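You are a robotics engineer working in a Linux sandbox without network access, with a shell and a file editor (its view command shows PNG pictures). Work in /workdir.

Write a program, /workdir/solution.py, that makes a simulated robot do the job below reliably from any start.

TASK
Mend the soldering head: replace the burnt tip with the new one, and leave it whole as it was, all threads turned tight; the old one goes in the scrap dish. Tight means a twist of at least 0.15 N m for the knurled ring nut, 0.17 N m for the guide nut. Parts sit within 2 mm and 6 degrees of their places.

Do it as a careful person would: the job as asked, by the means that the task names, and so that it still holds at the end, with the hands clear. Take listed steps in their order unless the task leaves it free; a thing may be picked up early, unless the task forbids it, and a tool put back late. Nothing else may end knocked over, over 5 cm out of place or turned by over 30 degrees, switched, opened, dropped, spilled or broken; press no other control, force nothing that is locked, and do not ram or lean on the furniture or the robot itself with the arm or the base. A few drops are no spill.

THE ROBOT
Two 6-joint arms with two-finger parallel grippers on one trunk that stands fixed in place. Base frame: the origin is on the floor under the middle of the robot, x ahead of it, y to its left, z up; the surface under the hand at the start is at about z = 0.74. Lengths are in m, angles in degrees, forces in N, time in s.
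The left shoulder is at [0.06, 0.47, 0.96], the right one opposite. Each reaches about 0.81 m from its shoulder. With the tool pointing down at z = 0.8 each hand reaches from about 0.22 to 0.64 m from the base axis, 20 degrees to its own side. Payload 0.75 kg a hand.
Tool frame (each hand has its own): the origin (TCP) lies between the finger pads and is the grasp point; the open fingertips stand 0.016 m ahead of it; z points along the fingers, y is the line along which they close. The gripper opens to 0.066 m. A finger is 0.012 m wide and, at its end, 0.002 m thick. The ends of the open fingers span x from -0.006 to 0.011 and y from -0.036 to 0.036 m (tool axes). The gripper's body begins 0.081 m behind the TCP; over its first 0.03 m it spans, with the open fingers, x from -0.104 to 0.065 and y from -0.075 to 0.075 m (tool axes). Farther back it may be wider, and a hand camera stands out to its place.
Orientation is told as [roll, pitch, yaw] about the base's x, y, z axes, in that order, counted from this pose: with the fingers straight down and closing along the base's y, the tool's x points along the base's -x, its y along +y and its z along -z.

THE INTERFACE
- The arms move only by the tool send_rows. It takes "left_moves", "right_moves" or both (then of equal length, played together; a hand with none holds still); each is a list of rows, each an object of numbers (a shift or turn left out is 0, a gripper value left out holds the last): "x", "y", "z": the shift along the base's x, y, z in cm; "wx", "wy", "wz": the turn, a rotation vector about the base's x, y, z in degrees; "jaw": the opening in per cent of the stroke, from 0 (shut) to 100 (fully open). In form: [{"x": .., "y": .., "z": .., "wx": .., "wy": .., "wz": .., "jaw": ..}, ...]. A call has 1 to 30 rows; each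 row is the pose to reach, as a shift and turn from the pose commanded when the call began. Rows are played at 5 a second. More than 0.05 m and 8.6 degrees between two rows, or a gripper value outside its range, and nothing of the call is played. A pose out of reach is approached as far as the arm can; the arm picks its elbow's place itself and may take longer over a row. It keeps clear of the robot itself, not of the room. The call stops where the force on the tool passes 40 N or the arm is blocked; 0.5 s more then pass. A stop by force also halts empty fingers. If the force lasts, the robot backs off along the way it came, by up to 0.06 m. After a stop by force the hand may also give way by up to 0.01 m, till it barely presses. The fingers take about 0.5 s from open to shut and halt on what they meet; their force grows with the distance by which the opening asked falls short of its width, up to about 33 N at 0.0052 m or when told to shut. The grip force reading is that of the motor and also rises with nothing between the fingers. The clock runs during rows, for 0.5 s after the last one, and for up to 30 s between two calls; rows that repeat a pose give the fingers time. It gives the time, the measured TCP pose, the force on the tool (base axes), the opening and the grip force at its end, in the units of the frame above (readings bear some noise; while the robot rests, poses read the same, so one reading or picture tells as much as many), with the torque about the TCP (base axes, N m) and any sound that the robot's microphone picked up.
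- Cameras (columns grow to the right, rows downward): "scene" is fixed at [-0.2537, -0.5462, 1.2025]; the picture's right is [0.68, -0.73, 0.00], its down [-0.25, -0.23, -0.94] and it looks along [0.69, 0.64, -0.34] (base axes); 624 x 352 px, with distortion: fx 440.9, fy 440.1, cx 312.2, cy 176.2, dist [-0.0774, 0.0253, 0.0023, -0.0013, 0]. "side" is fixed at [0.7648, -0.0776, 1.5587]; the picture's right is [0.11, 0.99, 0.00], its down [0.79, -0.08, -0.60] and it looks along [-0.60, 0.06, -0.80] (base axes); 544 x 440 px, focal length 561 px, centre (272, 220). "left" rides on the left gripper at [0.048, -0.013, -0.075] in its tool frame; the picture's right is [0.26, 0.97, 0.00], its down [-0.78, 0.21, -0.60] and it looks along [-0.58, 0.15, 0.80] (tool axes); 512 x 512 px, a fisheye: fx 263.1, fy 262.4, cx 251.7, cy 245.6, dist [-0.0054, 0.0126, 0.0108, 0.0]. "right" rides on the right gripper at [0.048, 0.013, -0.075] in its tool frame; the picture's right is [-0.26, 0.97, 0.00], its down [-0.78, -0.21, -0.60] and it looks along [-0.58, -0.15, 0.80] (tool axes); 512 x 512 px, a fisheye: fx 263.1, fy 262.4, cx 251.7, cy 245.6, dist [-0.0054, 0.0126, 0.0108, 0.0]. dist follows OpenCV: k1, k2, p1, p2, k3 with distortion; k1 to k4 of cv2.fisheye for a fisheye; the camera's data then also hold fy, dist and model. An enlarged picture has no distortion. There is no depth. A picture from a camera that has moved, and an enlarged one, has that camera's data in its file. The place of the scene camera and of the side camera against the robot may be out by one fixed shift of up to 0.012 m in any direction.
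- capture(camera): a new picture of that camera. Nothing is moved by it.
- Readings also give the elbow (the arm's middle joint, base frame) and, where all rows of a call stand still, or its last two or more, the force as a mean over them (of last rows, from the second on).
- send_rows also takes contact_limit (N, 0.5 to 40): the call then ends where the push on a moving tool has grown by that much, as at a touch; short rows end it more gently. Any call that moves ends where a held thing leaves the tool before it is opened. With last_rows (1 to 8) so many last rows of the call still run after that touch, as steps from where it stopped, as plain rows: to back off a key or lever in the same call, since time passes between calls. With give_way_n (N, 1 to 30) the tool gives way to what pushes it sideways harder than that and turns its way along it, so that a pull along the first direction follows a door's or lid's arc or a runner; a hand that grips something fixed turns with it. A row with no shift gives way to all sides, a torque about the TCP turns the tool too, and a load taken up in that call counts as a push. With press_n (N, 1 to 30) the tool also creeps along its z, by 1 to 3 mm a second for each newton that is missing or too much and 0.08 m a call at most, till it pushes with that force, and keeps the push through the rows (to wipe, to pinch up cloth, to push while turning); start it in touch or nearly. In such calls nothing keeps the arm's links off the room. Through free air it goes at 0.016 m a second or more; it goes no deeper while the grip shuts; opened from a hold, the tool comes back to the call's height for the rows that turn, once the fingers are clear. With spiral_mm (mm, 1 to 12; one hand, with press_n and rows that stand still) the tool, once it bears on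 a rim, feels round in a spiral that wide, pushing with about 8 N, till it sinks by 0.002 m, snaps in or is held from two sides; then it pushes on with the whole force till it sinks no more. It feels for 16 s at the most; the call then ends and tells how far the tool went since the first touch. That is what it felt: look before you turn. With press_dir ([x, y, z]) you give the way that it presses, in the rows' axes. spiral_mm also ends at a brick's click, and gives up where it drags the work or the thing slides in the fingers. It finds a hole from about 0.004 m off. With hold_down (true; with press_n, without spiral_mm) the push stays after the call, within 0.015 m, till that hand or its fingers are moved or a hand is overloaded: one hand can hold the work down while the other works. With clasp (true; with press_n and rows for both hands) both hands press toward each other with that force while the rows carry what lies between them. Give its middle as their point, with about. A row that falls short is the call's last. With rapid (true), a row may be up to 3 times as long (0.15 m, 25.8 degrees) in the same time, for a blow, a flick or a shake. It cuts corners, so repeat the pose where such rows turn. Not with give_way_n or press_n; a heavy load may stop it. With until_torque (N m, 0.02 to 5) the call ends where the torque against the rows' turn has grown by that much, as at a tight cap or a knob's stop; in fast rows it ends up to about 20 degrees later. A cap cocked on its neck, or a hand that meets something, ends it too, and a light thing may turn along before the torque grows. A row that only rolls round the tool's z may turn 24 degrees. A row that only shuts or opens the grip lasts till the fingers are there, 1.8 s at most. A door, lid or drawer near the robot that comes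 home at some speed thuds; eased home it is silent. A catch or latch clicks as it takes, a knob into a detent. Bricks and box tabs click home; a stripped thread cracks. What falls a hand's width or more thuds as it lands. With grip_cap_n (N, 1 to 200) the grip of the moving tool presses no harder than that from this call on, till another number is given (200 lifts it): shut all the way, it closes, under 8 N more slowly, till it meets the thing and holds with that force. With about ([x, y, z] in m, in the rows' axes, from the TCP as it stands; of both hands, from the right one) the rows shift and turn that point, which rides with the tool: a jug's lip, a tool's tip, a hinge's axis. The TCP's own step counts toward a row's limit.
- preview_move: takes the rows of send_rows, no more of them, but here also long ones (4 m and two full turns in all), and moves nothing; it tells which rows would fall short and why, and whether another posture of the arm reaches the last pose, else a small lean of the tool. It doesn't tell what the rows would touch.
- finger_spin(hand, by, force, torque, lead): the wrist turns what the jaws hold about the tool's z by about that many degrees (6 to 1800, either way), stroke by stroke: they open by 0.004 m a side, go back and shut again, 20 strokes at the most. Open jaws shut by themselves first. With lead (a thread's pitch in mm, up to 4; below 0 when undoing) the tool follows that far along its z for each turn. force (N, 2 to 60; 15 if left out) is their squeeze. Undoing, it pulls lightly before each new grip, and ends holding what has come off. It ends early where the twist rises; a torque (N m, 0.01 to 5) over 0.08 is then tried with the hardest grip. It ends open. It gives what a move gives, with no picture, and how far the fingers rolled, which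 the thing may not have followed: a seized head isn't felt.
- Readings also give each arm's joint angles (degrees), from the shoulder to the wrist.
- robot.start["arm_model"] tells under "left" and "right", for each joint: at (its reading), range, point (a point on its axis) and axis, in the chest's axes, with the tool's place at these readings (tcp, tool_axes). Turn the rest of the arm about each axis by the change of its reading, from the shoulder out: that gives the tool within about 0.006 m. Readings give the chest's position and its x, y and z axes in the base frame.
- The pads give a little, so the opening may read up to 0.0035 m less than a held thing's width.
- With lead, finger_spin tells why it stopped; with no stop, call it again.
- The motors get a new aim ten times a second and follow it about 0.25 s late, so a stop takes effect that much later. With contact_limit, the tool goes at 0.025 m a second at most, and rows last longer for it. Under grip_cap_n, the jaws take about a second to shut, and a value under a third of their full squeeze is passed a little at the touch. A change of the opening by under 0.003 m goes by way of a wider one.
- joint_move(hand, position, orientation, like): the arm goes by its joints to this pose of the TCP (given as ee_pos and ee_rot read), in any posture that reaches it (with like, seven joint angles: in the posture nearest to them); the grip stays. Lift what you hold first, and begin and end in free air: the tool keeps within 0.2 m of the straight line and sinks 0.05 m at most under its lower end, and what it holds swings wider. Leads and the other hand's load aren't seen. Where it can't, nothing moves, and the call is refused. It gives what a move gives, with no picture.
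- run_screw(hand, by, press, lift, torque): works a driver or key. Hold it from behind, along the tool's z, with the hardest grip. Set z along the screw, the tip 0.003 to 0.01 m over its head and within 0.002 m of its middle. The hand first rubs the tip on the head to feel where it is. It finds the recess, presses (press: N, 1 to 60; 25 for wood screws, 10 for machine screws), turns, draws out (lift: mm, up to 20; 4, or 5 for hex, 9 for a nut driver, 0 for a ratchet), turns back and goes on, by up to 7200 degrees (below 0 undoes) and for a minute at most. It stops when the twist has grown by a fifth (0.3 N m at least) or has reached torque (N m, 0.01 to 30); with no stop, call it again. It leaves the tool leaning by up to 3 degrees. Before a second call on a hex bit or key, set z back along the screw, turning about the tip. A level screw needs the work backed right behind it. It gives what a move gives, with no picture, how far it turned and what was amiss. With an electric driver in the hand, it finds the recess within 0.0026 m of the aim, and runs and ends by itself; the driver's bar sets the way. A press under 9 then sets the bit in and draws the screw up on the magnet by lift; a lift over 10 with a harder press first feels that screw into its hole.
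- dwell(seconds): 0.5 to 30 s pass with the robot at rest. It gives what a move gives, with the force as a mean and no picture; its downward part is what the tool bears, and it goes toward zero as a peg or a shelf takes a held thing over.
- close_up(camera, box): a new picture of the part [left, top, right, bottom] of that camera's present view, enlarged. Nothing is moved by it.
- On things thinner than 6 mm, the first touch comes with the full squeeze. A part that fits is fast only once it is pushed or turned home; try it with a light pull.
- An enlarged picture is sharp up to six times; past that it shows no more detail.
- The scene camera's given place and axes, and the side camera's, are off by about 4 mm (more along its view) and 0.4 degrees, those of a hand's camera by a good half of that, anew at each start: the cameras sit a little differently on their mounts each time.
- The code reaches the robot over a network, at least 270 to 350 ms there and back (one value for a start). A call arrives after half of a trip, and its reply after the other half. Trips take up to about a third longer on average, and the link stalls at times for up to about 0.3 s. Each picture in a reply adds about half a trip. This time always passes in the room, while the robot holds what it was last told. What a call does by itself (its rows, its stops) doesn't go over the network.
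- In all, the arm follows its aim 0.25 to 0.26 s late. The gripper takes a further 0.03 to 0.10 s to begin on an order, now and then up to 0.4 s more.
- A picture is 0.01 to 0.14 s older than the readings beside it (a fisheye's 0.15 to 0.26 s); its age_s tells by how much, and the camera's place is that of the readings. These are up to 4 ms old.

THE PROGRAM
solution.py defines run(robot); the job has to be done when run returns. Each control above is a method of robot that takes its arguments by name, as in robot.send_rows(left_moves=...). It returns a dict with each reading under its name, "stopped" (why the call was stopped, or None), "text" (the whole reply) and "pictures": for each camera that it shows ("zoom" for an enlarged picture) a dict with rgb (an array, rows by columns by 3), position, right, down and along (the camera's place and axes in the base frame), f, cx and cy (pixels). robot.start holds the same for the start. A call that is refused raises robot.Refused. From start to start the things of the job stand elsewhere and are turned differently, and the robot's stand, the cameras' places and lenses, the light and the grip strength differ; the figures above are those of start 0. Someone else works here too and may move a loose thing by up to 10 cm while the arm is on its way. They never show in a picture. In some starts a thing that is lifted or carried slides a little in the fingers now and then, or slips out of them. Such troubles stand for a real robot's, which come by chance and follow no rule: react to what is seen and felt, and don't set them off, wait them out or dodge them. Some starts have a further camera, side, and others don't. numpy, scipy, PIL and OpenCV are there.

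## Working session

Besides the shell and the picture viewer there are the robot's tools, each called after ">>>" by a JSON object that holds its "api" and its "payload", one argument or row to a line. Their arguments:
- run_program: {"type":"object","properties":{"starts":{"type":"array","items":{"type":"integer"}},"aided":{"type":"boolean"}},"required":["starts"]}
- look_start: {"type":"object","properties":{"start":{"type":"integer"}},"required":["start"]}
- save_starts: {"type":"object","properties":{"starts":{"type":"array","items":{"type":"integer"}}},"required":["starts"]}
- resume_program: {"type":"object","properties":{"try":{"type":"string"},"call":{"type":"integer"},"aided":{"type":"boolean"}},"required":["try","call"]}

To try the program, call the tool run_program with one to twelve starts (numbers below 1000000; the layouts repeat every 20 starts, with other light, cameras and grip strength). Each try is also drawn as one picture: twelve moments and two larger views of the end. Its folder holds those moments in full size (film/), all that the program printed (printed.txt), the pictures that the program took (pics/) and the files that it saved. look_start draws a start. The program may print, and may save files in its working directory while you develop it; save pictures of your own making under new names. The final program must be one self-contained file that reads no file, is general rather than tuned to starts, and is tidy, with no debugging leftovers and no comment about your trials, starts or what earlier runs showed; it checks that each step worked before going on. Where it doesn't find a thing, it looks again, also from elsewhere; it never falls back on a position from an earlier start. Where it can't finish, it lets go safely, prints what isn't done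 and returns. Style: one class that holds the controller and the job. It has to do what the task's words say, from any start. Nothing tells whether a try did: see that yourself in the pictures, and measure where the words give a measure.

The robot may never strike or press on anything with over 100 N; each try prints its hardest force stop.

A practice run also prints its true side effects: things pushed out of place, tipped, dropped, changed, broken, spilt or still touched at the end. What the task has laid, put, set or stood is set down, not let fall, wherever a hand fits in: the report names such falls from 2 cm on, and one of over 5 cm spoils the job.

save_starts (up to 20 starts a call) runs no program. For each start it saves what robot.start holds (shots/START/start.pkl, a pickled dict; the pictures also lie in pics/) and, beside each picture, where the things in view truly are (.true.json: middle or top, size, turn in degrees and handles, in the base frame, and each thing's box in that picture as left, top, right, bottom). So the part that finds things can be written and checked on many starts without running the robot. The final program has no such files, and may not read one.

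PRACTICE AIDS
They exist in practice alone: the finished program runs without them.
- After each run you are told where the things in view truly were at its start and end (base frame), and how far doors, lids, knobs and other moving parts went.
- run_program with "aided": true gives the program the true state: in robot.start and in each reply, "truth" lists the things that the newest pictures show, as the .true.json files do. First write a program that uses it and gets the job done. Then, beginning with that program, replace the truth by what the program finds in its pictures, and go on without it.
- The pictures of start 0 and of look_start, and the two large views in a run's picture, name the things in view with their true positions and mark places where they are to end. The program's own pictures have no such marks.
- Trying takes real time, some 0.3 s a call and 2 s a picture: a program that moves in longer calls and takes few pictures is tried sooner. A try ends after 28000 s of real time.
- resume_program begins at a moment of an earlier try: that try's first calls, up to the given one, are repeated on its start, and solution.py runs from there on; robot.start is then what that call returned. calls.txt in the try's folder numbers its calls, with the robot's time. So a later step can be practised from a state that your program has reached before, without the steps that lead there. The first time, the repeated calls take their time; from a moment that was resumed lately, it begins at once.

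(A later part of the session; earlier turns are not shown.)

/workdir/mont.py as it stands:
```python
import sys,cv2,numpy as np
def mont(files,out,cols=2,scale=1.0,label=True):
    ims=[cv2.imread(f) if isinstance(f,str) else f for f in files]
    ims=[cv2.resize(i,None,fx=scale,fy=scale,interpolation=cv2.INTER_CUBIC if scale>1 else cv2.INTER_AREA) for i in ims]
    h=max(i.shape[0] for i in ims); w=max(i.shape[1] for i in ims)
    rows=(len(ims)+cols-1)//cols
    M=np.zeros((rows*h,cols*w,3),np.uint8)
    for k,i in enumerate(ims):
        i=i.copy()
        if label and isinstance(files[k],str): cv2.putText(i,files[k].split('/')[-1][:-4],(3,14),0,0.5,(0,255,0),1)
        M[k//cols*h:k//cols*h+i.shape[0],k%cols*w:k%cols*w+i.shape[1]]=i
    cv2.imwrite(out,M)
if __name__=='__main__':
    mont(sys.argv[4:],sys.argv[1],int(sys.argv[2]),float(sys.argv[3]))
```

```bash
cd /workdir && cat src/kin.py src/kit.py src/consts.py src/job.py
```

```text
# ---------------------------------------------------------------- arm geometry

def chain_of(model, chest):
    """The six moving joints of an arm, with its tool's pose at their given readings."""
    moving = [k for k, axis in enumerate(model["axis"]) if np.any(axis)]
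    take = lambda name: np.array(model[name], float)[moving]
    axes = Rotation.from_matrix(np.array(model["tool_axes"]).T).as_matrix()
    return Record(moving=moving, at=take("at"), range=take("range"), axes=unit(take("axis")),
                  points=take("point") * 1000 + chest, tool=pose(np.array(model["tcp"]) * 1000 + chest, axes))


def forward(chain, joints, slopes=False):
    """Tool pose at these joint angles; with `slopes` also its shift and turn per degree."""
    m, columns = np.eye(4), []
    for point, axis, angle in zip(chain.points, chain.axes, joints - chain.at):
        columns.append((apply(m, point), m[:3, :3] @ axis))
        m = m @ about(point, axis * angle)
    m = m @ chain.tool
    if not slopes:
        return m
    points, axes = np.array(columns).transpose(1, 0, 2)
    return m, np.c_[np.radians(np.cross(axes, m[:3, 3] - points)), axes].T


def solve(chain, goal, joints):
    """Joint angles near `joints` that bring the tool to `goal`, and what is left of the way."""
    weights = np.array([1, 1, 1, 3, 3, 3.0])
    for _ in range(40):
        tool, slopes = forward(chain, joints, True)
        miss, slopes = difference(tool, goal) * weights, slopes * weights[:, None]
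        if np.linalg.norm(miss) < 0.005:
            break
        step = np.linalg.solve(slopes.T @ slopes + 0.01 * np.eye(6), slopes.T @ miss)
        joints = joints + step * min(1.0, 15 / max(np.abs(step).max(), 1e-9))
        joints[2] = max(joints[2], STRAIGHT_ELBOW)
    return joints, np.linalg.norm(miss)


STRAIGHT_ELBOW = 14.0


# ---------------------------------------------------------------- the kit and the hand
# Kit frame: z is the height above the floor, the origin lies on the soldering head's axis.

STUD = np.array([0.0, -70.0, 0.0])
HOLDER = np.array([72.0, 165.0, 0.0])
NEW_TIP_BLOCK = np.array([50.0, -180.0, 0.0])
BOARD_TOP, PAD_TOP = 748.0, 751.0
KIT_MIDDLE = np.array([0.0, 0.0, 800.0])


def block_with_hole(at, radius):
    return [box((at[0] - 20, at[0] + 20), (at[1] - 20, at[1] + 20), (BOARD_TOP, 762)),
            lathe([], [(radius, 762)], at)]


KIT = [
    box((-110, 110), (-280, 240), (740, BOARD_TOP), 1.6),        # board
    box((-90.5, 34.5), (110.3, 220.1), (BOARD_TOP, 750.8)),      # pad
    box((-55, 55), (-85, 85), (BOARD_TOP, 760), 1.35),           # base of the stand
    box((-19, 19), (-25, 25), (757, 804), 1.3),                  # body of the head
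    box((19.4, 26.8), (-29.7, 29.7), (760, 776)),                # rails
    box((-26.8, -19.4), (-29.7, 29.7), (760, 776)),
    box((-7.8, 7.8), (-79.8, -25), (778.3, 794.3)),              # arm and post of the guide
    box((-7.8, 7.8), (-79.8, -46.3), (793, 848.1)),
    lathe([(8.9, 804), (8.9, 817)], [(8.9, 804)]),               # collar
    *block_with_hole(HOLDER, 8.0),
    *block_with_hole(NEW_TIP_BLOCK, 6.9),
]

# Each loose part has its origin in the middle of its foot.
TIP = [lathe([(6, 0), (6, 2), (4.5, 2), (4.5, 44.2), (3.6, 50.3), (1.0, 60)], [(6, 0), (6, 2)])]
SLEEVE = [lathe([(7.3, 0), (7.3, 2), (6.2, 2), (6.2, 36)], [(7.3, 0), (7.3, 2), (6.2, 36)])]
RING_NUT = [lathe([(13.1, 1), (13.1, 10), (12.5, 10), (12.5, 16.5)], [(13.1, 1), (12.5, 16.5), (6.55, 16.5)])]
GUIDE_NUT = [lathe([(6.9, 0), (6.9, 6), (12.5, 6), (12.5, 14)], [(12.5, 6), (12.5, 14), (3.3, 14)])]
WIRE = [(0, 28.6, 34), (0, 28.6, 52.9), (0, 32.5, 56.9), (0, 46, 58.5), (0, 66.8, 48.2)]
GUIDE = [box((-8.95, 8.95), (-11.7, 32), (0, 10.3)), box((-8.95, 8.95), (25.5, 32), (9, 34.3)),
         lathe([], [(2.25, 10.3)], (0, 18.1, 0)), *(rod(a, b, 1.6) for a, b in zip(WIRE, WIRE[1:]))]


def fingers(gap, back=-25.0):
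    """The two finger wedges in the tool frame, from their tips to `back`."""
    share = (16 - back) / 41
    x = (-1.9 - 14.6 * share, 8.0 + 7.9 * share)
    y = np.array([-0.1 + 4.1 * share, 1.7 + 18.7 * share]) + gap / 2
    return [box(x, side * y, (back, 16), top=((-1.9, 8.0), side * (gap / 2 + np.array([-0.1, 1.7]))), creases=False)
            for side in (1, -1)]


def pointing(heading, lean=0.0):
    """Tool axes with the fingers down, closing across `heading` and leaning out along it."""
    return (pose(turn=heading * EZ) @ pose(turn=-lean * EY))[:3, :3] @ np.diag([-1.0, 1.0, -1.0])


# ---------------------------------------------------------------- how the arms behave

STROKE = 66.0
# Commanded minus reached joint angle after a move downward (first row) and upward (second row).
LAGS = np.array([[-0.15, -1.9, -0.85, -0.18, -0.2, -0.18], [0.12, -0.25, -0.1, 0.18, 0.2, 0.18]])
LAG_PLAY = np.array([0.15, 0.7, 0.4, 0.12, 0.15, 0.12])
LEARNING = np.array([0.3, 0.5, 0.25, 0.15, 0.15, 0.15])
STILL = np.array([0.025, 0.08, 0.06, 0.06, 0.06, 0.15])
# Doubt about the calibration: six joint slips, the kit's shift and turn, the camera's mount.
FIRST_DOUBT = np.array([1, 1, 1, 2.5, 2.5, 3, 20, 20, 5, 3, 0.4, 0.3, 0.4, 0.2, 0.2, 0.2])
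DRIFT = np.array([0.03, 0.05, 0.05, 0.15, 0.15, 0.15, 0.4, 0.4, 0.5, 0, 0, 0, 0, 0, 0, 0])


# ---------------------------------------------------------------- the controller and the job

class Trouble(Exception):
    """A step that could not be done."""


class SolderingHeadRepair:

    def __init__(self, robot):
        self.robot = robot
        self.arms = [self.new_arm(name) for name in ("left", "right")]
        part = lambda name, solids, place: Record(name=name, solids=solids, home=pose(place), place=pose(place))
        self.guide_nut = part("guide nut", GUIDE_NUT, STUD + 858 * EZ)
        self.guide = part("wire guide", GUIDE, STUD + 848 * EZ)
        self.ring_nut = part("ring nut", RING_NUT, 825 * EZ)
        self.sleeve = part("sleeve", SLEEVE, 834 * EZ)
        self.old_tip = part("burnt tip", TIP, 832 * EZ)
        self.new_tip = part("new tip", TIP, 832 * EZ)
        self.new_tip.place = pose(NEW_TIP_BLOCK + BOARD_TOP * EZ)
        self.parts = [self.guide_nut, self.guide, self.ring_nut, self.sleeve, self.old_tip, self.new_tip]
        self.sense(robot.start)

    def new_arm(self, name):
        start = self.robot.start
        chain = chain_of(start["arm_model"][name], np.array(start["chest position"]) * 1000)
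        mount = inverse(chain.tool) @ view_of(start["pictures"][name]).told
        return Record(name=name, chain=chain, told_mount=mount, mount=mount, kit=np.eye(4), slip=np.zeros(6),
                      doubt=np.diag(np.square(FIRST_DOUBT)), seen_at=chain.at, aim=None, lags=LAGS.copy(),
                      held=None, grip=None)

    # ------------------------------------------------------------ readings and moves

    def sense(self, reply):
        for arm in self.arms:
            read = lambda key: np.array(reply[f"{arm.name}_{key}"], float)
            axes = Rotation.from_euler("xyz", read("ee_rot"), degrees=True).as_matrix() @ pointing(0)
            arm.joints = solve(arm.chain, pose(read("ee_pos") * 1000, axes), read("joint angles")[arm.chain.moving])[0]
            arm.gap, arm.force, arm.torque = read("finger_gap") * 1000, read("contact_force"), read("wrist_torque")
        return reply

    def hand(self, arm, joints=None):
        """True pose of the tool in the kit frame."""
        return inverse(arm.kit) @ forward(arm.chain, (arm.joints if joints is None else joints) + arm.slip)

    def joints_for(self, arm, goal, near=None):
        """Joint readings at which the tool truly is at `goal`; None where it cannot be."""
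        near = arm.joints if near is None else near
        joints, miss = solve(arm.chain, arm.kit @ goal, near + arm.slip)
        joints = joints - arm.slip
        inside = ((joints > arm.chain.range[:, 0] + 2) & (joints < arm.chain.range[:, 1] - 2)).all()
        return joints if miss < 0.05 and inside else None

    def swing_to(self, arm, joints):
        """Free-air move by the joints; it also makes the commanded pose known."""
        goal = forward(arm.chain, joints)
        angles = Rotation.from_matrix(goal[:3, :3] @ pointing(0)).as_euler("xyz", degrees=True)
        like = np.zeros(7)
        like[arm.chain.moving] = joints
        self.sense(self.robot.joint_move(hand=arm.name, position=(goal[:3, 3] / 1000).tolist(),
                                         orientation=angles.tolist(), like=like.tolist()))
        arm.aim = joints.copy()

    def send(self, arm, aims, gaps=None, **options):
        """Plays commanded joint angles, and finger gaps, as rows."""
        gaps = [None] * len(aims) if gaps is None else gaps
        for first in range(0, len(aims), 30):
            origin, rows = forward(arm.chain, arm.aim), []
            for aim, gap in zip(aims[first:first + 30], gaps[first:first + 30]):
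                way = difference(origin, forward(arm.chain, aim)) * [0.1, 0.1, 0.1, 1, 1, 1]
                rows.append(dict(zip(("x", "y", "z", "wx", "wy", "wz"), way.tolist())))
                if gap is not None:
                    rows[-1]["jaw"] = float(np.clip(100 * gap / STROKE, 0, 100))
            reply = self.sense(self.robot.send_rows(**{f"{arm.name}_moves": rows}, **options))
            arm.aim = aim.copy()
            if reply["stopped"]:
                arm.aim = arm.joints + arm.lags.mean(0)
                return reply["stopped"]
        return None

    def follow(self, arm, path, gap=None, free=True, relax=True):
        """Leads the joints along a path, taking up each one's friction lag where it sets off."""
        at, lag, aims = arm.joints, arm.aim - arm.joints, []
        way = np.zeros(6, int)
        for joints in path:
            way = np.where(np.abs(joints - at) > STILL, np.sign(joints - at), way).astype(int)
            at = np.where(np.abs(joints - at) > STILL, joints, at)
            aims.append((at, way))
        sets_off = np.array([next((way[k] for _, way in aims if way[k]), 0) for k in range(6)])
        lag_for = lambda way: np.where(way == 0, lag, np.where(way > 0, arm.lags[1], arm.lags[0]))
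        aims = [arm.joints + lag_for(sets_off)] + [at + lag_for(np.where(way, way, sets_off)) for at, way in aims]
        before, farthest = arm.joints, aims[-1]
        if relax:
            aims += [farthest, at + arm.lags.mean(0)]
        stop = self.send(arm, aims, [gap] * len(aims))
        if free and not stop:
            for k in np.flatnonzero(np.abs(at - before) > 2 * STILL):
                side = int(way[k] > 0)
                learnt = arm.lags[side, k] + LEARNING[k] * (farthest[k] - arm.joints[k] - arm.lags[side, k])
                arm.lags[side, k] = np.clip(learnt, LAGS[side, k] - LAG_PLAY[k], LAGS[side, k] + LAG_PLAY[k])
        return stop

    def glide(self, arm, goal, speed=100.0, gap=None, free=True):
        """Moves the tool on a straight line, setting off and ending softly."""
        start = self.hand(arm)
        way = difference(start, goal)
        count = math.ceil(max(8 * np.linalg.norm(way[:3]) / speed, np.linalg.norm(way[3:]) / 4.5, 1))
        path = [arm.joints]
        for share in 0.5 - 0.5 * np.cos(np.pi * np.arange(1, count + 1) / count):
            path.append(self.joints_for(arm, between(start, goal, share), path[-1]))
            if path[-1] is None:
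                raise Trouble(f"the {arm.name} hand cannot reach {np.round(goal[:3, 3])}")
        return self.follow(arm, path[1:], gap, free)

    def miss(self, arm, goal, point):
        """Shift that `point` of the tool still has to make, and the turn, to be at `goal`."""
        now = self.hand(arm)
        return np.r_[apply(goal, point) - apply(now, point), difference(now, goal)[3:]]

    def nudge(self, arm, goal, point):
        """Brings a point of the tool over its goal with the wrist alone, whose steps are finest."""
        miss = self.miss(arm, goal, point)
        slopes = np.array([self.miss(arm, self.hand(arm, arm.joints + step), point) for step in np.eye(6)[3:]]).T
        weights = np.array([1, 1, 0.05, 0.3, 0.3, 0.3])
        step = np.linalg.lstsq(slopes * weights[:, None], miss * weights, rcond=None)[0]
        step = np.r_[0, 0, 0, step * (np.abs(step) > STILL[3:] / 2)]
        lag = np.where(step > 0, arm.lags[1], arm.lags[0])
        self.send(arm, [np.where(step != 0, arm.joints + step + lag, arm.aim)])

    def settle(self, arm, goal, point=(0, 0, 10), across=0.3, height=1.5, turn=0.9, tries=10):
        for _ in range(tries):
            miss = self.miss(arm, goal, point)
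            if np.linalg.norm(miss[:2]) > 2.2 or abs(miss[2]) > height or np.linalg.norm(miss[3:]) > turn:
                self.glide(arm, goal, 30)
            elif np.linalg.norm(miss[:2]) > across:
                self.nudge(arm, goal, point)
            else:
                return True
        return False

    def set_gap(self, arm, gap):
        self.send(arm, [arm.aim] * 2, [gap] * 2)

    # ------------------------------------------------------------ seeing

    def picture(self, arm):
        view = view_of(self.robot.capture(camera=arm.name)["pictures"][arm.name])
        return self.noted(arm, view)

    def enlarged(self, arm, whole, point, size):
        """Close-up of `size` mm around a point of the kit frame."""
        spot = apply(inverse(self.camera(arm, whole)), point)
        half = np.clip(whole.focal[0] * math.atan2(size / 2, np.linalg.norm(spot)), 43, 130)
        u, v = np.clip(project(whole, spot), half, whole.size - half)
        window = [int(u - half), int(v - half), int(u + half), int(v + half)]
        return self.noted(arm, view_of(self.robot.close_up(camera=arm.name, box=window)["pictures"]["zoom"]))

    def noted(self, arm, view):
        """Adds to a hand camera's view the joint readings at which it was taken."""
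        arm.joints = solve(arm.chain, view.told @ inverse(arm.told_mount), arm.joints)[0]
        view.joints = arm.joints
        return view

    def camera(self, arm, view):
        return self.hand(arm, view.joints) @ arm.mount

    def in_the_way(self, arm, view, but=None):
        """Poses and solids of the fingers and of the loose parts."""
        hand = self.hand(arm, view.joints)
        things = [(hand, fingers(arm.gap, -70))]
        things += [(hand @ arm.grip if part is arm.held else part.place, part.solids)
                   for part in self.parts if part is not but and (part is arm.held or part.place is not None)]
        return things

    def revised(self, arm, change):
        """An arm's calibration after a small change: joint slips, kit place, camera mount."""
        return Record(chain=arm.chain, slip=arm.slip + change[:6], kit=arm.kit @ pose(change[6:9], change[9] * EZ),
                      mount=arm.mount @ pose(change[10:13], change[13:]))

    def believe(self, arm, predict, fit, pivot, floor):
        """Kalman step: revises the calibration so that `predict` meets a fitted pose."""
        for _ in range(2):
            expected = predict(arm)
            slopes = np.array([offset(expected, predict(self.revised(arm, step)), pivot)
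                               for step in np.eye(16) * 0.01]).T / 0.01
            spread = slopes @ arm.doubt @ slopes.T + 2 * fit.doubt + np.diag(np.square(floor))
            gain = arm.doubt @ slopes.T @ np.linalg.inv(spread)
            miss = offset(expected, fit.place, pivot)
            vars(arm).update(vars(self.revised(arm, gain @ miss)))
            if np.abs(miss).max() < 2:
                break
        arm.doubt = arm.doubt - gain @ slopes @ arm.doubt

    def calibrate_mount(self, arm):
        """Finds where the camera truly sits from the outline of the open fingers."""
        whole = self.picture(arm)
        view = self.enlarged(arm, whole, apply(self.hand(arm), (5, 0, 5)), 98)
        fit = fit_pose([(view, np.eye(4), ())], inverse(arm.mount), fingers(arm.gap), (3, 3, 3, 0.15, 0.15, 0.15),
                       (16, 12, 8, 6, 4, 3, 2, 1.5, 1, 1), arm.mount[:3, 3])
        if fit.agreement < 0.5:
            return False
        arm.mount = inverse(fit.place)
        return True

    def look(self, arm, view=None, search=0.0):
        """Takes a picture and corrects the arm's calibration by the kit's outline in it."""
        view = view or self.picture(arm)
        moved = min(np.linalg.norm((view.joints - arm.seen_at) * [1, 1, 1, 0.5, 0.5, 0.2]) / 30, 1.0)
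        arm.doubt = arm.doubt + np.diag(np.square(DRIFT)) * (0.05 + moved)
        arm.seen_at = view.joints
        predict = lambda state: inverse(self.hand(state, view.joints) @ state.mount)
        for reach in (search, 7.0):
            place = predict(arm)
            others = [(place @ at, solids) for at, solids in self.in_the_way(arm, view)]
            if reach:
                place = best_of(view, turned_copies(place, view, reach), KIT, others)[0]
            fit = fit_pose([(view, np.eye(4), others)], place, KIT, (10, 10, 10, 4, 4, 4), (4, 2.5, 1.5, 1, 0.7, 0.7),
                           KIT_MIDDLE)
            if fit.agreement > 0.45 and fit.points > 120:
                self.believe(arm, predict, fit, KIT_MIDDLE, (0.08, 0.08, 0.15, 0.04, 0.04, 0.04))
                view.fit = fit
                return view
        raise Trouble(f"the {arm.name} camera does not see the kit")
```

```bash
cd /workdir && cat dev.py exp6.py build.py; cat shots/2/pics/*left*.true.json | head -150
```

```text
import pickle,os,time,glob
np.set_printoptions(linewidth=200,suppress=True,precision=2)
def draw(view,items,scale=1):
    im=cv2.resize(np.clip(view.rgb,0,255).astype(np.uint8)[:,:,::-1],None,fx=scale,fy=scale,interpolation=cv2.INTER_CUBIC)
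    for (place,solids,others),col in zip(items,[(0,255,0),(0,0,255),(255,0,255),(0,255,255),(255,255,0)]*5):
        e=outline(view,place,solids,others,5)
        for u in e.pixels: cv2.circle(im,tuple(int(x) for x in np.rint(((u+0.5)*scale-0.5)*16)),10,col,-1,cv2.LINE_AA,4)
    return im
class Spy:
    def __init__(s,robot,n=0): s.r=robot;s.n=n;s.start=robot.start;s.Refused=robot.Refused;s.truth={};s.last=robot.start;s.note(robot.start)
    def note(s,r):
        for t in r.get('truth') or []:
            if 'centre' in t:s.truth[t['name']]=t
    def __getattr__(s,k):
        f=getattr(s.r,k)
        def g(**a):
            s.n+=1;r=f(**a);s.note(r)
            if 't' in r:s.last=r
            if r.get('stopped'):print('  STOP',s.n,k,r['stopped'])
            for l in r['text'].split('\n'):
                if 'sound' in l.lower() or 'heard' in l.lower():print('  SOUND',s.n,l)
            return r
        return g
class Dev(SolderingHeadRepair):
    def __init__(s,robot):
        super().__init__(Spy(robot));s.O=None
    @classmethod
    def resume(cls,robot,path):
        s=cls.__new__(cls);d,n=pickle.load(open(path,'rb'));vars(s).update(d);s.robot=Spy(robot,n);return s
    def mark(s,name):
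        s.sense(s.robot.dwell(seconds=0.5))
        pickle.dump(({k:v for k,v in vars(s).items() if k!='robot'},s.robot.n),open(f'state_{name}.pkl','wb'));print('MARK',name,s.robot.n)
    def seed(s):
        s.O=np.array(s.robot.truth['burnt tip']['centre'])*[1000,1000,0]
        for a in s.arms:a.kit=pose(s.O)
    def tr(s,name):
        t=s.robot.truth.get(name)
        return None if t is None else f"{name}: {np.array(t['centre'])*1000-s.O} yaw {t['yaw']} tilt {t['tilt']}"
    def show(s,arm,view,tag):
        b=inverse(s.camera(arm,view));th=[(b@p,so) for p,so in s.in_the_way(arm,view)]+[(b,KIT)]
        cv2.imwrite(f'd{s.robot.n:04d}_{tag}.png',draw(view,[(p,so,[t for t in th if t[1] is not so]) for p,so in th[::-1]]))
    def state(s,arm,tag=''):
        h=s.hand(arm);print(f'{s.robot.n:4d} {tag:10s} tcp',h[:3,3],'z',h[:2,2]*57.3,'hd %.1f gap %.1f'%(math.degrees(math.atan2(-h[1,0],-h[0,0])),arm.gap),'F',arm.force,'M',arm.torque,'g',s.robot.last.get(arm.name+'_gripper_force'))
def run(robot):
    s=Dev(robot);s.seed();L,R=s.arms
    for a in s.arms:
        s.calibrate_mount(a);s.look(a,search=7)
    s.swing_to(R,np.array([10,0,90,0,90,10.]))
    s.swing_to(L,s.joints_for(L,pose((0,-40,980),pointing(0))))
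    s.look(L)
    def lk(tag,zoom=None):
        h0=s.hand(L);v=s.look(L);print('look',tag,round(v.fit.agreement,2),difference(h0,s.hand(L)));s.show(L,v,tag)
        if zoom is not None:s.show(L,s.enlarged(L,v,zoom,50),tag+'z')
    def st(g,**k):
        n=s.robot.n;ok=s.settle(L,g,**k);print('settle',ok,s.robot.n-n,s.miss(L,g,(0,0,10)))
    at=lambda z,hd:pose(STUD+z*EZ,pointing(hd))
    s.glide(L,at(945,-90),200,gap=40);lk('a');st(at(945,-90))
    s.glide(L,at(900,-125),50,gap=34);lk('c');st(at(900,-125));s.glide(L,at(878,-125),30);st(at(878,-125));lk('d',STUD+868*EZ);st(at(878,-125))
    s.mark('nut')
    E6=np.eye(6)[5];z=878
    s.set_gap(L,0)
    for k in range(6):
        s.send(L,[L.aim+E6*1.0]);s.state(L,'loosen')
    s.send(L,[L.aim-E6*6],[33])
    for k in range(16):
        a=L.aim
        one=[a,a+E6*18,a+E6*36,a+E6*54,a+E6*70,a+E6*70,a+E6*70,a+E6*52,a+E6*34,a+E6*16,a,a];g=[22,22,22,22,22,22,32,32,32,32,32,32]
        s.send(L,one*2,g*2)
        if k%4==3:lk('e',STUD+868*EZ);z+=1.5;st(at(z,-125))
        else:s.picture(L)
        print(k,s.tr('guide nut'),s.tr('service stand'))
        if k==7:s.mark('half')
    s.mark('end')
import sys
parts=['geom','vision','kin','kit','consts','job']
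s=''.join(open(f'/workdir/src/{p}.py').read() for p in parts)
open('/workdir/core.py','w').write(s)
if len(sys.argv)>1: s+='\n'+open('/workdir/dev.py').read()+'\n'+open(sys.argv[1]).read()
else: s+=open('/workdir/src/main.py').read()
open('/workdir/solution.py','w').write(s)
{"time_s": 0.0, "things": [{"name": "new tip", "centre": [0.4, -0.09, 0.778], "size": [0.012, 0.012, 0.06], "yaw": -90.0, "tilt": 0, "foot_top_z": [0.748, 0.808], "box": [-8, 61, 30, 89]}, {"name": "tip sleeve", "centre": [0.35, 0.09, 0.852], "size": [0.015, 0.014, 0.036], "yaw": -90.0, "tilt": 0, "foot_top_z": [0.834, 0.87], "box": [81, 12, 122, 45]}, {"name": "wire guide", "centre": [0.35, 0.048, 0.878], "size": [0.079, 0.018, 0.06], "yaw": -90.0, "tilt": 0, "foot_top_z": [0.848, 0.908], "box": [7, 0, 84, 63]}, {"name": "knurled ring nut", "centre": [0.35, 0.09, 0.833], "size": [0.026, 0.025, 0.016], "yaw": -90.0, "tilt": 0, "foot_top_z": [0.825, 0.841], "box": [90, 10, 137, 52]}, {"name": "guide nut", "centre": [0.35, 0.02, 0.865], "size": [0.025, 0.024, 0.014], "yaw": -90.0, "tilt": 0, "foot_top_z": [0.858, 0.872], "box": [0, 1, 54, 58]}, {"name": "burnt tip", "centre": [0.35, 0.09, 0.862], "size": [0.012, 0.012, 0.06], "yaw": -90.0, "tilt": 0, "foot_top_z": [0.832, 0.892], "box": [69, 16, 102, 41]}, {"name": "scrap dish", "top": [0.33, -0.123, 0.752], "size": [0.092, 0.062], "yaw": 86.0}, {"name": "service stand", "centre": [0.35, 0.09, 0.809], "size": [0.17, 0.11, 0.122], "yaw": -90.0, "tilt": 0, "foot_top_z": [0.748, 0.87], "box": [-11, -36, 231, 137]}, {"name": "brown kit board", "centre": [0.35, 0.07, 0.751], "size": [0.52, 0.22, 0.022], "yaw": -90.0, "tilt": 0, "foot_top_z": [0.74, 0.762], "box": [-55, -54, 407, 197]}, {"name": "scrap dish", "centre": [0.33, -0.123, 0.758], "size": [0.1, 0.07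, 0.02], "yaw": 86.0, "tilt": 0, "foot_top_z": [0.748, 0.768], "box": [-29, -30, 69, 76]}, {"name": "soldering head leaflet", "centre": [0.613, -0.011, 0.873], "size": [0.42, 0.193, 0.265], "yaw": -93.0, "tilt": 0, "foot_top_z": [0.74, 1.005], "box": [-48, 83, 214, 418]}]}
```

View /workdir/start0/pics/000_scene.png

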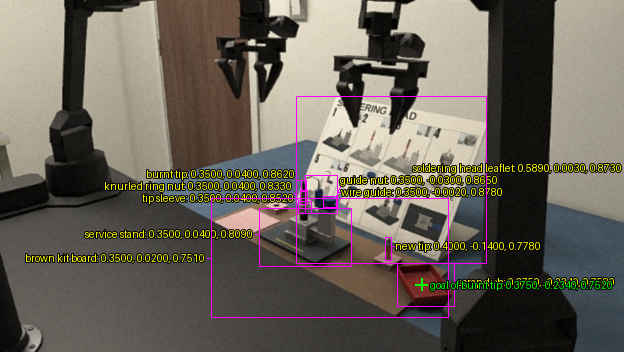

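View /workdir/start0/pics/000_side.png

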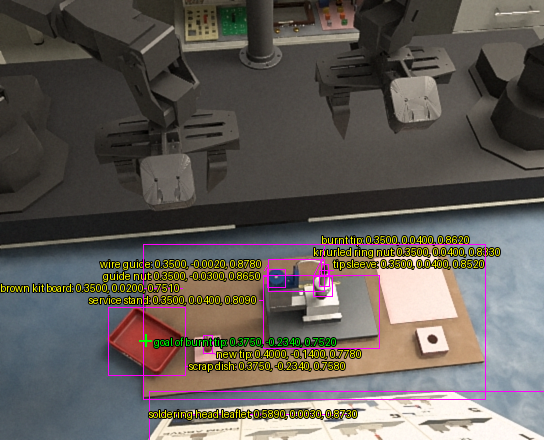

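```bash
cd /workdir && ls runs runs/013_start2 runs/013_start2/pics | head -120; ls v; tail -30 runs/013_start2/printed.txt
```

```text
runs:
002_start0
003_start0
004_start8
005_start17
005_start4
005_start7
006_start0
006_start2
006_start24
007_start0
008_start2
009_start2
010_start2
011_start2
012_start2
013_start2

runs/013_start2:
calls.txt
d0011_a.png
d0016_c.png
d0024_d.png
d0025_dz.png
d0045_e.png
d0046_ez.png
d0060_e.png
d0061_ez.png
d0076_e.png
d0077_ez.png
d0095_e.png
d0096_ez.png
film
film.png
pics
printed.txt
solution.py
state_end.pkl
state_half.pkl
state_nut.pkl

runs/013_start2/pics:
000_left.json
000_left.png
000_right.json
000_right.png
000_scene.json
000_scene.png
000_side.json
000_side.png
001_left.json
001_left.png
002_zoom.json
002_zoom.png
003_left.json
003_left.png
004_right.json
004_right.png
005_zoom.json
005_zoom.png
006_right.json
006_right.png
010_left.json
010_left.png
013_left.json
013_left.png
019_left.json
019_left.png
029_left.json
029_left.png
030_zoom.json
030_zoom.png
048_left.json
048_left.png
051_left.json
051_left.png
054_left.json
054_left.png
057_left.json
057_left.png
058_zoom.json
058_zoom.png
068_left.json
068_left.png
071_left.json
071_left.png
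074_left.json
074_left.png
077_left.json
077_left.png
078_zoom.json
078_zoom.png
089_left.json
089_left.png
092_left.json
092_left.png
094_left.json
094_left.png
097_left.json
097_left.png
098_zoom.json
098_zoom.png
113_left.json
113_left.png
115_left.json
115_left.png
118_left.json
118_left.png
120_left.json
120_left.png
121_zoom.json
121_zoom.png
006_start0.png
006_start2.png
006_start24.png
a.png
b.png
c.png
  33 loosen     tcp [  0.02 -70.17 877.16] z [0.13 0.1 ] hd -122.6 gap 22.8 F [ 3.6 -7.5 -0.3] M [ 0.11  0.03 -0.11] g 32.5
  34 loosen     tcp [ -0.08 -70.17 877.16] z [0.12 0.05] hd -121.6 gap 22.8 F [ 3.3 -2.8 -0.9] M [ 0.02 -0.06 -0.08] g 32.9
  35 loosen     tcp [ -0.08 -70.07 877.16] z [0.15 0.08] hd -120.3 gap 22.8 F [ 2.  -2.1  0.1] M [-0.12 -0.16 -0.09] g 32.8
  36 loosen     tcp [ -0.17 -70.06 877.24] z [0.05 0.09] hd -119.4 gap 22.8 F [-0.9  1.2 -2.7] M [-0.21 -0.26 -0.06] g 32.7
0 guide nut: [ -2. -70. 865.] yaw 50.0 tilt 0 service stand: [ -1.   0. 809.] yaw -91.0 tilt 0
1 guide nut: [ -2. -70. 866.] yaw -170.0 tilt 0 service stand: [ -1.   0. 809.] yaw -91.0 tilt 0
2 guide nut: [ -2. -71. 866.] yaw -36.0 tilt 0 service stand: [ -1.  -1. 809.] yaw -91.0 tilt 0
look e 0.53 [ 2.08  1.28 -0.35  0.03  0.16 -0.07]
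settle True 6 [-0.17  0.08 -1.5  -0.05  0.   -0.  ]
3 guide nut: [ -2. -71. 866.] yaw 102.0 tilt 0 service stand: [ -1.  -1. 809.] yaw -91.0 tilt 0
4 guide nut: [ -2. -71. 867.] yaw -129.0 tilt 0 service stand: [ -1.  -1. 809.] yaw -91.0 tilt 0
5 guide nut: [ -3. -71. 867.] yaw 13.0 tilt 0 service stand: [ -2.  -1. 809.] yaw -91.0 tilt 0
6 guide nut: [ -3. -71. 868.] yaw 155.0 tilt 0 service stand: [ -2.  -1. 809.] yaw -91.0 tilt 0
look e 0.54 [ 1.27  1.66  0.08  0.09  0.26 -0.02]
settle True 6 [ 0.05 -0.29 -0.52  0.01 -0.06 -0.06]
7 guide nut: [ -3. -71. 868.] yaw -65.0 tilt 0 service stand: [ -2.  -1. 809.] yaw -91.0 tilt 0
MARK half 68
8 guide nut: [ -3. -71. 868.] yaw 74.0 tilt 0 service stand: [ -2.  -1. 809.] yaw -91.0 tilt 0
9 guide nut: [ -3. -71. 869.] yaw -150.0 tilt 0 service stand: [ -2.  -1. 809.] yaw -91.0 tilt 0
10 guide nut: [ -3. -72. 869.] yaw -21.0 tilt 0 service stand: [ -2.  -2. 809.] yaw -91.0 tilt 0
look e 0.53 [ 1.07  1.47 -0.11  0.02  0.23 -0.09]
settle False 10 [ 0.56 -0.09  0.65 -0.05  0.02 -0.01]
11 guide nut: [ -3. -72. 869.] yaw 122.0 tilt 0 service stand: [ -2.  -2. 809.] yaw -91.0 tilt 0
12 guide nut: [ -3. -72. 870.] yaw -95.0 tilt 0 service stand: [ -2.  -2. 809.] yaw -91.0 tilt 0
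13 guide nut: [ -3. -72. 870.] yaw 49.0 tilt 0 service stand: [ -2.  -2. 809.] yaw -91.0 tilt 0
14 guide nut: [ -3. -72. 871.] yaw -172.0 tilt 0 service stand: [ -2.  -2. 809.] yaw -91.0 tilt 0
look e 0.52 [ 1.27  1.19 -0.02  0.02  0.17 -0.03]
settle False 10 [-0.36 -0.17 -1.12  0.4   0.12 -0.08]
15 guide nut: [ -3. -72. 871.] yaw -33.0 tilt 0 service stand: [ -2.  -2. 809.] yaw -91.0 tilt 0
MARK end 107
```

```bash
cd /workdir && ls runs/002_start0/pics runs/003_start0/pics runs/004_start8/pics | tr '\n' ' '; python mont.py v/a.png 3 1 runs/013_start2/d0011_a.png runs/013_start2/d0016_c.png runs/013_start2/d0024_d.png runs/013_start2/d0025_dz.png runs/013_start2/d0095_e.png runs/013_start2/d0096_ez.png
```

```text
runs/002_start0/pics: 000_left.json 000_left.png 000_right.json 000_right.png 000_scene.json 000_scene.png 000_side.json 000_side.png 001_zoom.json 001_zoom.png 002_zoom.json 002_zoom.png 003_zoom.json 003_zoom.png 004_zoom.json 004_zoom.png 005_zoom.json 005_zoom.png 006_zoom.json 006_zoom.png 007_zoom.json 007_zoom.png 008_zoom.json 008_zoom.png 009_zoom.json 009_zoom.png 010_zoom.json 010_zoom.png 011_zoom.json 011_zoom.png 013_zoom.json 013_zoom.png 014_zoom.json 014_zoom.png 015_zoom.json 015_zoom.png 016_zoom.json 016_zoom.png 017_zoom.json 017_zoom.png  runs/003_start0/pics: 000_left.json 000_left.png 000_right.json 000_right.png 000_scene.json 000_scene.png 000_side.json 000_side.png 077_left.json 077_left.png  runs/004_start8/pics: 000_left.json 000_left.png 000_right.json 000_right.png 000_scene.json 000_scene.png 000_side.json 000_side.png 001_zoom.json 001_zoom.png 002_zoom.json 002_zoom.png 003_zoom.json 003_zoom.png 004_zoom.json 004_zoom.png 005_zoom.json 005_zoom.png 006_zoom.json 006_zoom.png 007_zoom.json 007_zoom.png 008_zoom.json 008_zoom.png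 009_zoom.json 009_zoom.png 010_zoom.json 010_zoom.png 014_left.json 014_left.png 015_zoom.json 015_zoom.png 016_zoom.json 016_zoom.png 017_zoom.json 017_zoom.png 020_left.json 020_left.png 021_zoom.json 021_zoom.png 022_zoom.json 022_zoom.png 023_zoom.json 023_zoom.png 025_left.json 025_left.png 026_zoom.json 026_zoom.png 027_zoom.json 027_zoom.png 028_zoom.json 028_zoom.png 031_left.json 031_left.png 032_zoom.json 032_zoom.png 033_zoom.json 033_zoom.png 034_zoom.json 034_zoom.png 037_left.json 037_left.png 038_zoom.json 038_zoom.png 039_zoom.json 039_zoom.png 040_zoom.json 040_zoom.png 042_left.json 042_left.png 043_zoom.json 043_zoom.png 045_zoom.json 045_zoom.png 046_zoom.json 046_zoom.png 048_left.json 048_left.png 049_zoom.json 049_zoom.png 050_zoom.json 050_zoom.png 051_zoom.json 051_zoom.png 054_left.json 054_left.png 055_zoom.json 055_zoom.png 056_zoom.json 056_zoom.png 057_zoom.json 057_zoom.png 059_left.json 059_left.png 060_zoom.json 060_zoom.png 063_left.json 063_left.png 064_zoom.json 064_zoom.png 067_left.json 067_left.png 068_zoom.json 068_zoom.png 072_right.json 072_right.png 073_zoom.json 073_zoom.png 074_zoom.json 074_zoom.png 076_right.json 076_right.png 077_zoom.json 077_zoom.png 078_zoom.json 078_zoom.png 081_right.json 081_right.png 082_zoom.json 082_zoom.png 083_zoom.json 083_zoom.png 085_right.json 085_right.png 086_zoom.json 086_zoom.png 087_zoom.json 087_zoom.png 091_left.json 091_left.png 093_left.json 093_left.png 096_left.json 096_left.png 098_left.json 098_left.png 100_left.json 100_left.png 
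```

View /workdir/v/a.png

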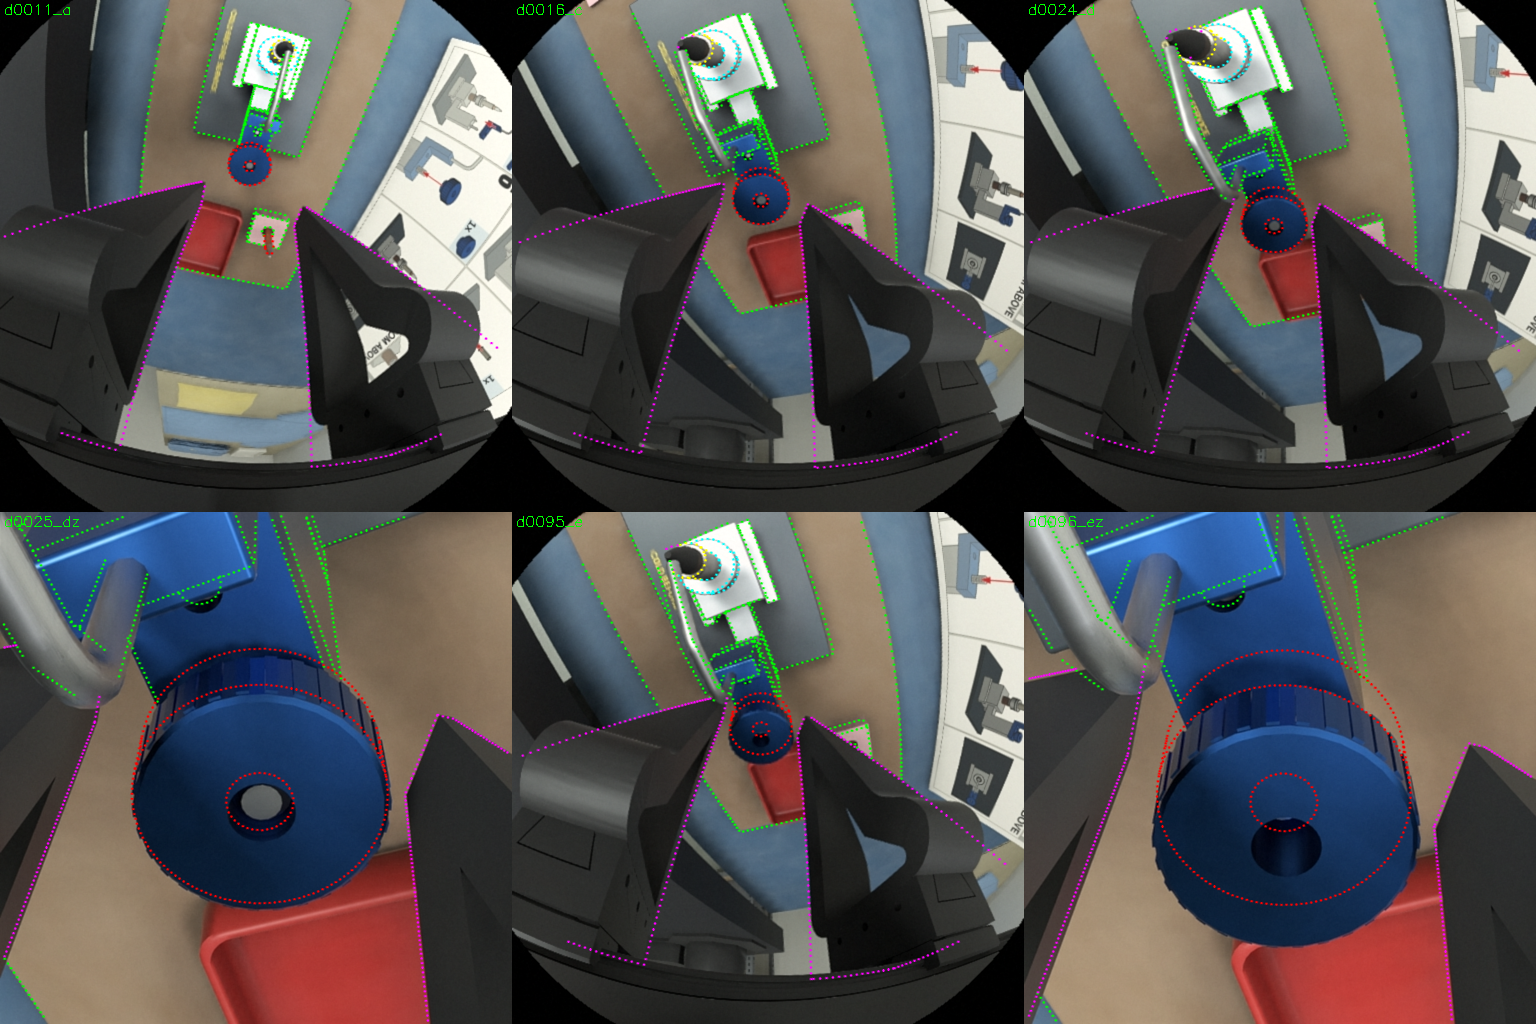

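```bash
cd /workdir && python mont.py v/a.png 4 0.75 runs/002_start0/pics/00[1-9]_zoom.png runs/002_start0/pics/01[01]_zoom.png runs/002_start0/pics/013_zoom.png
```

```text
(no output)
```

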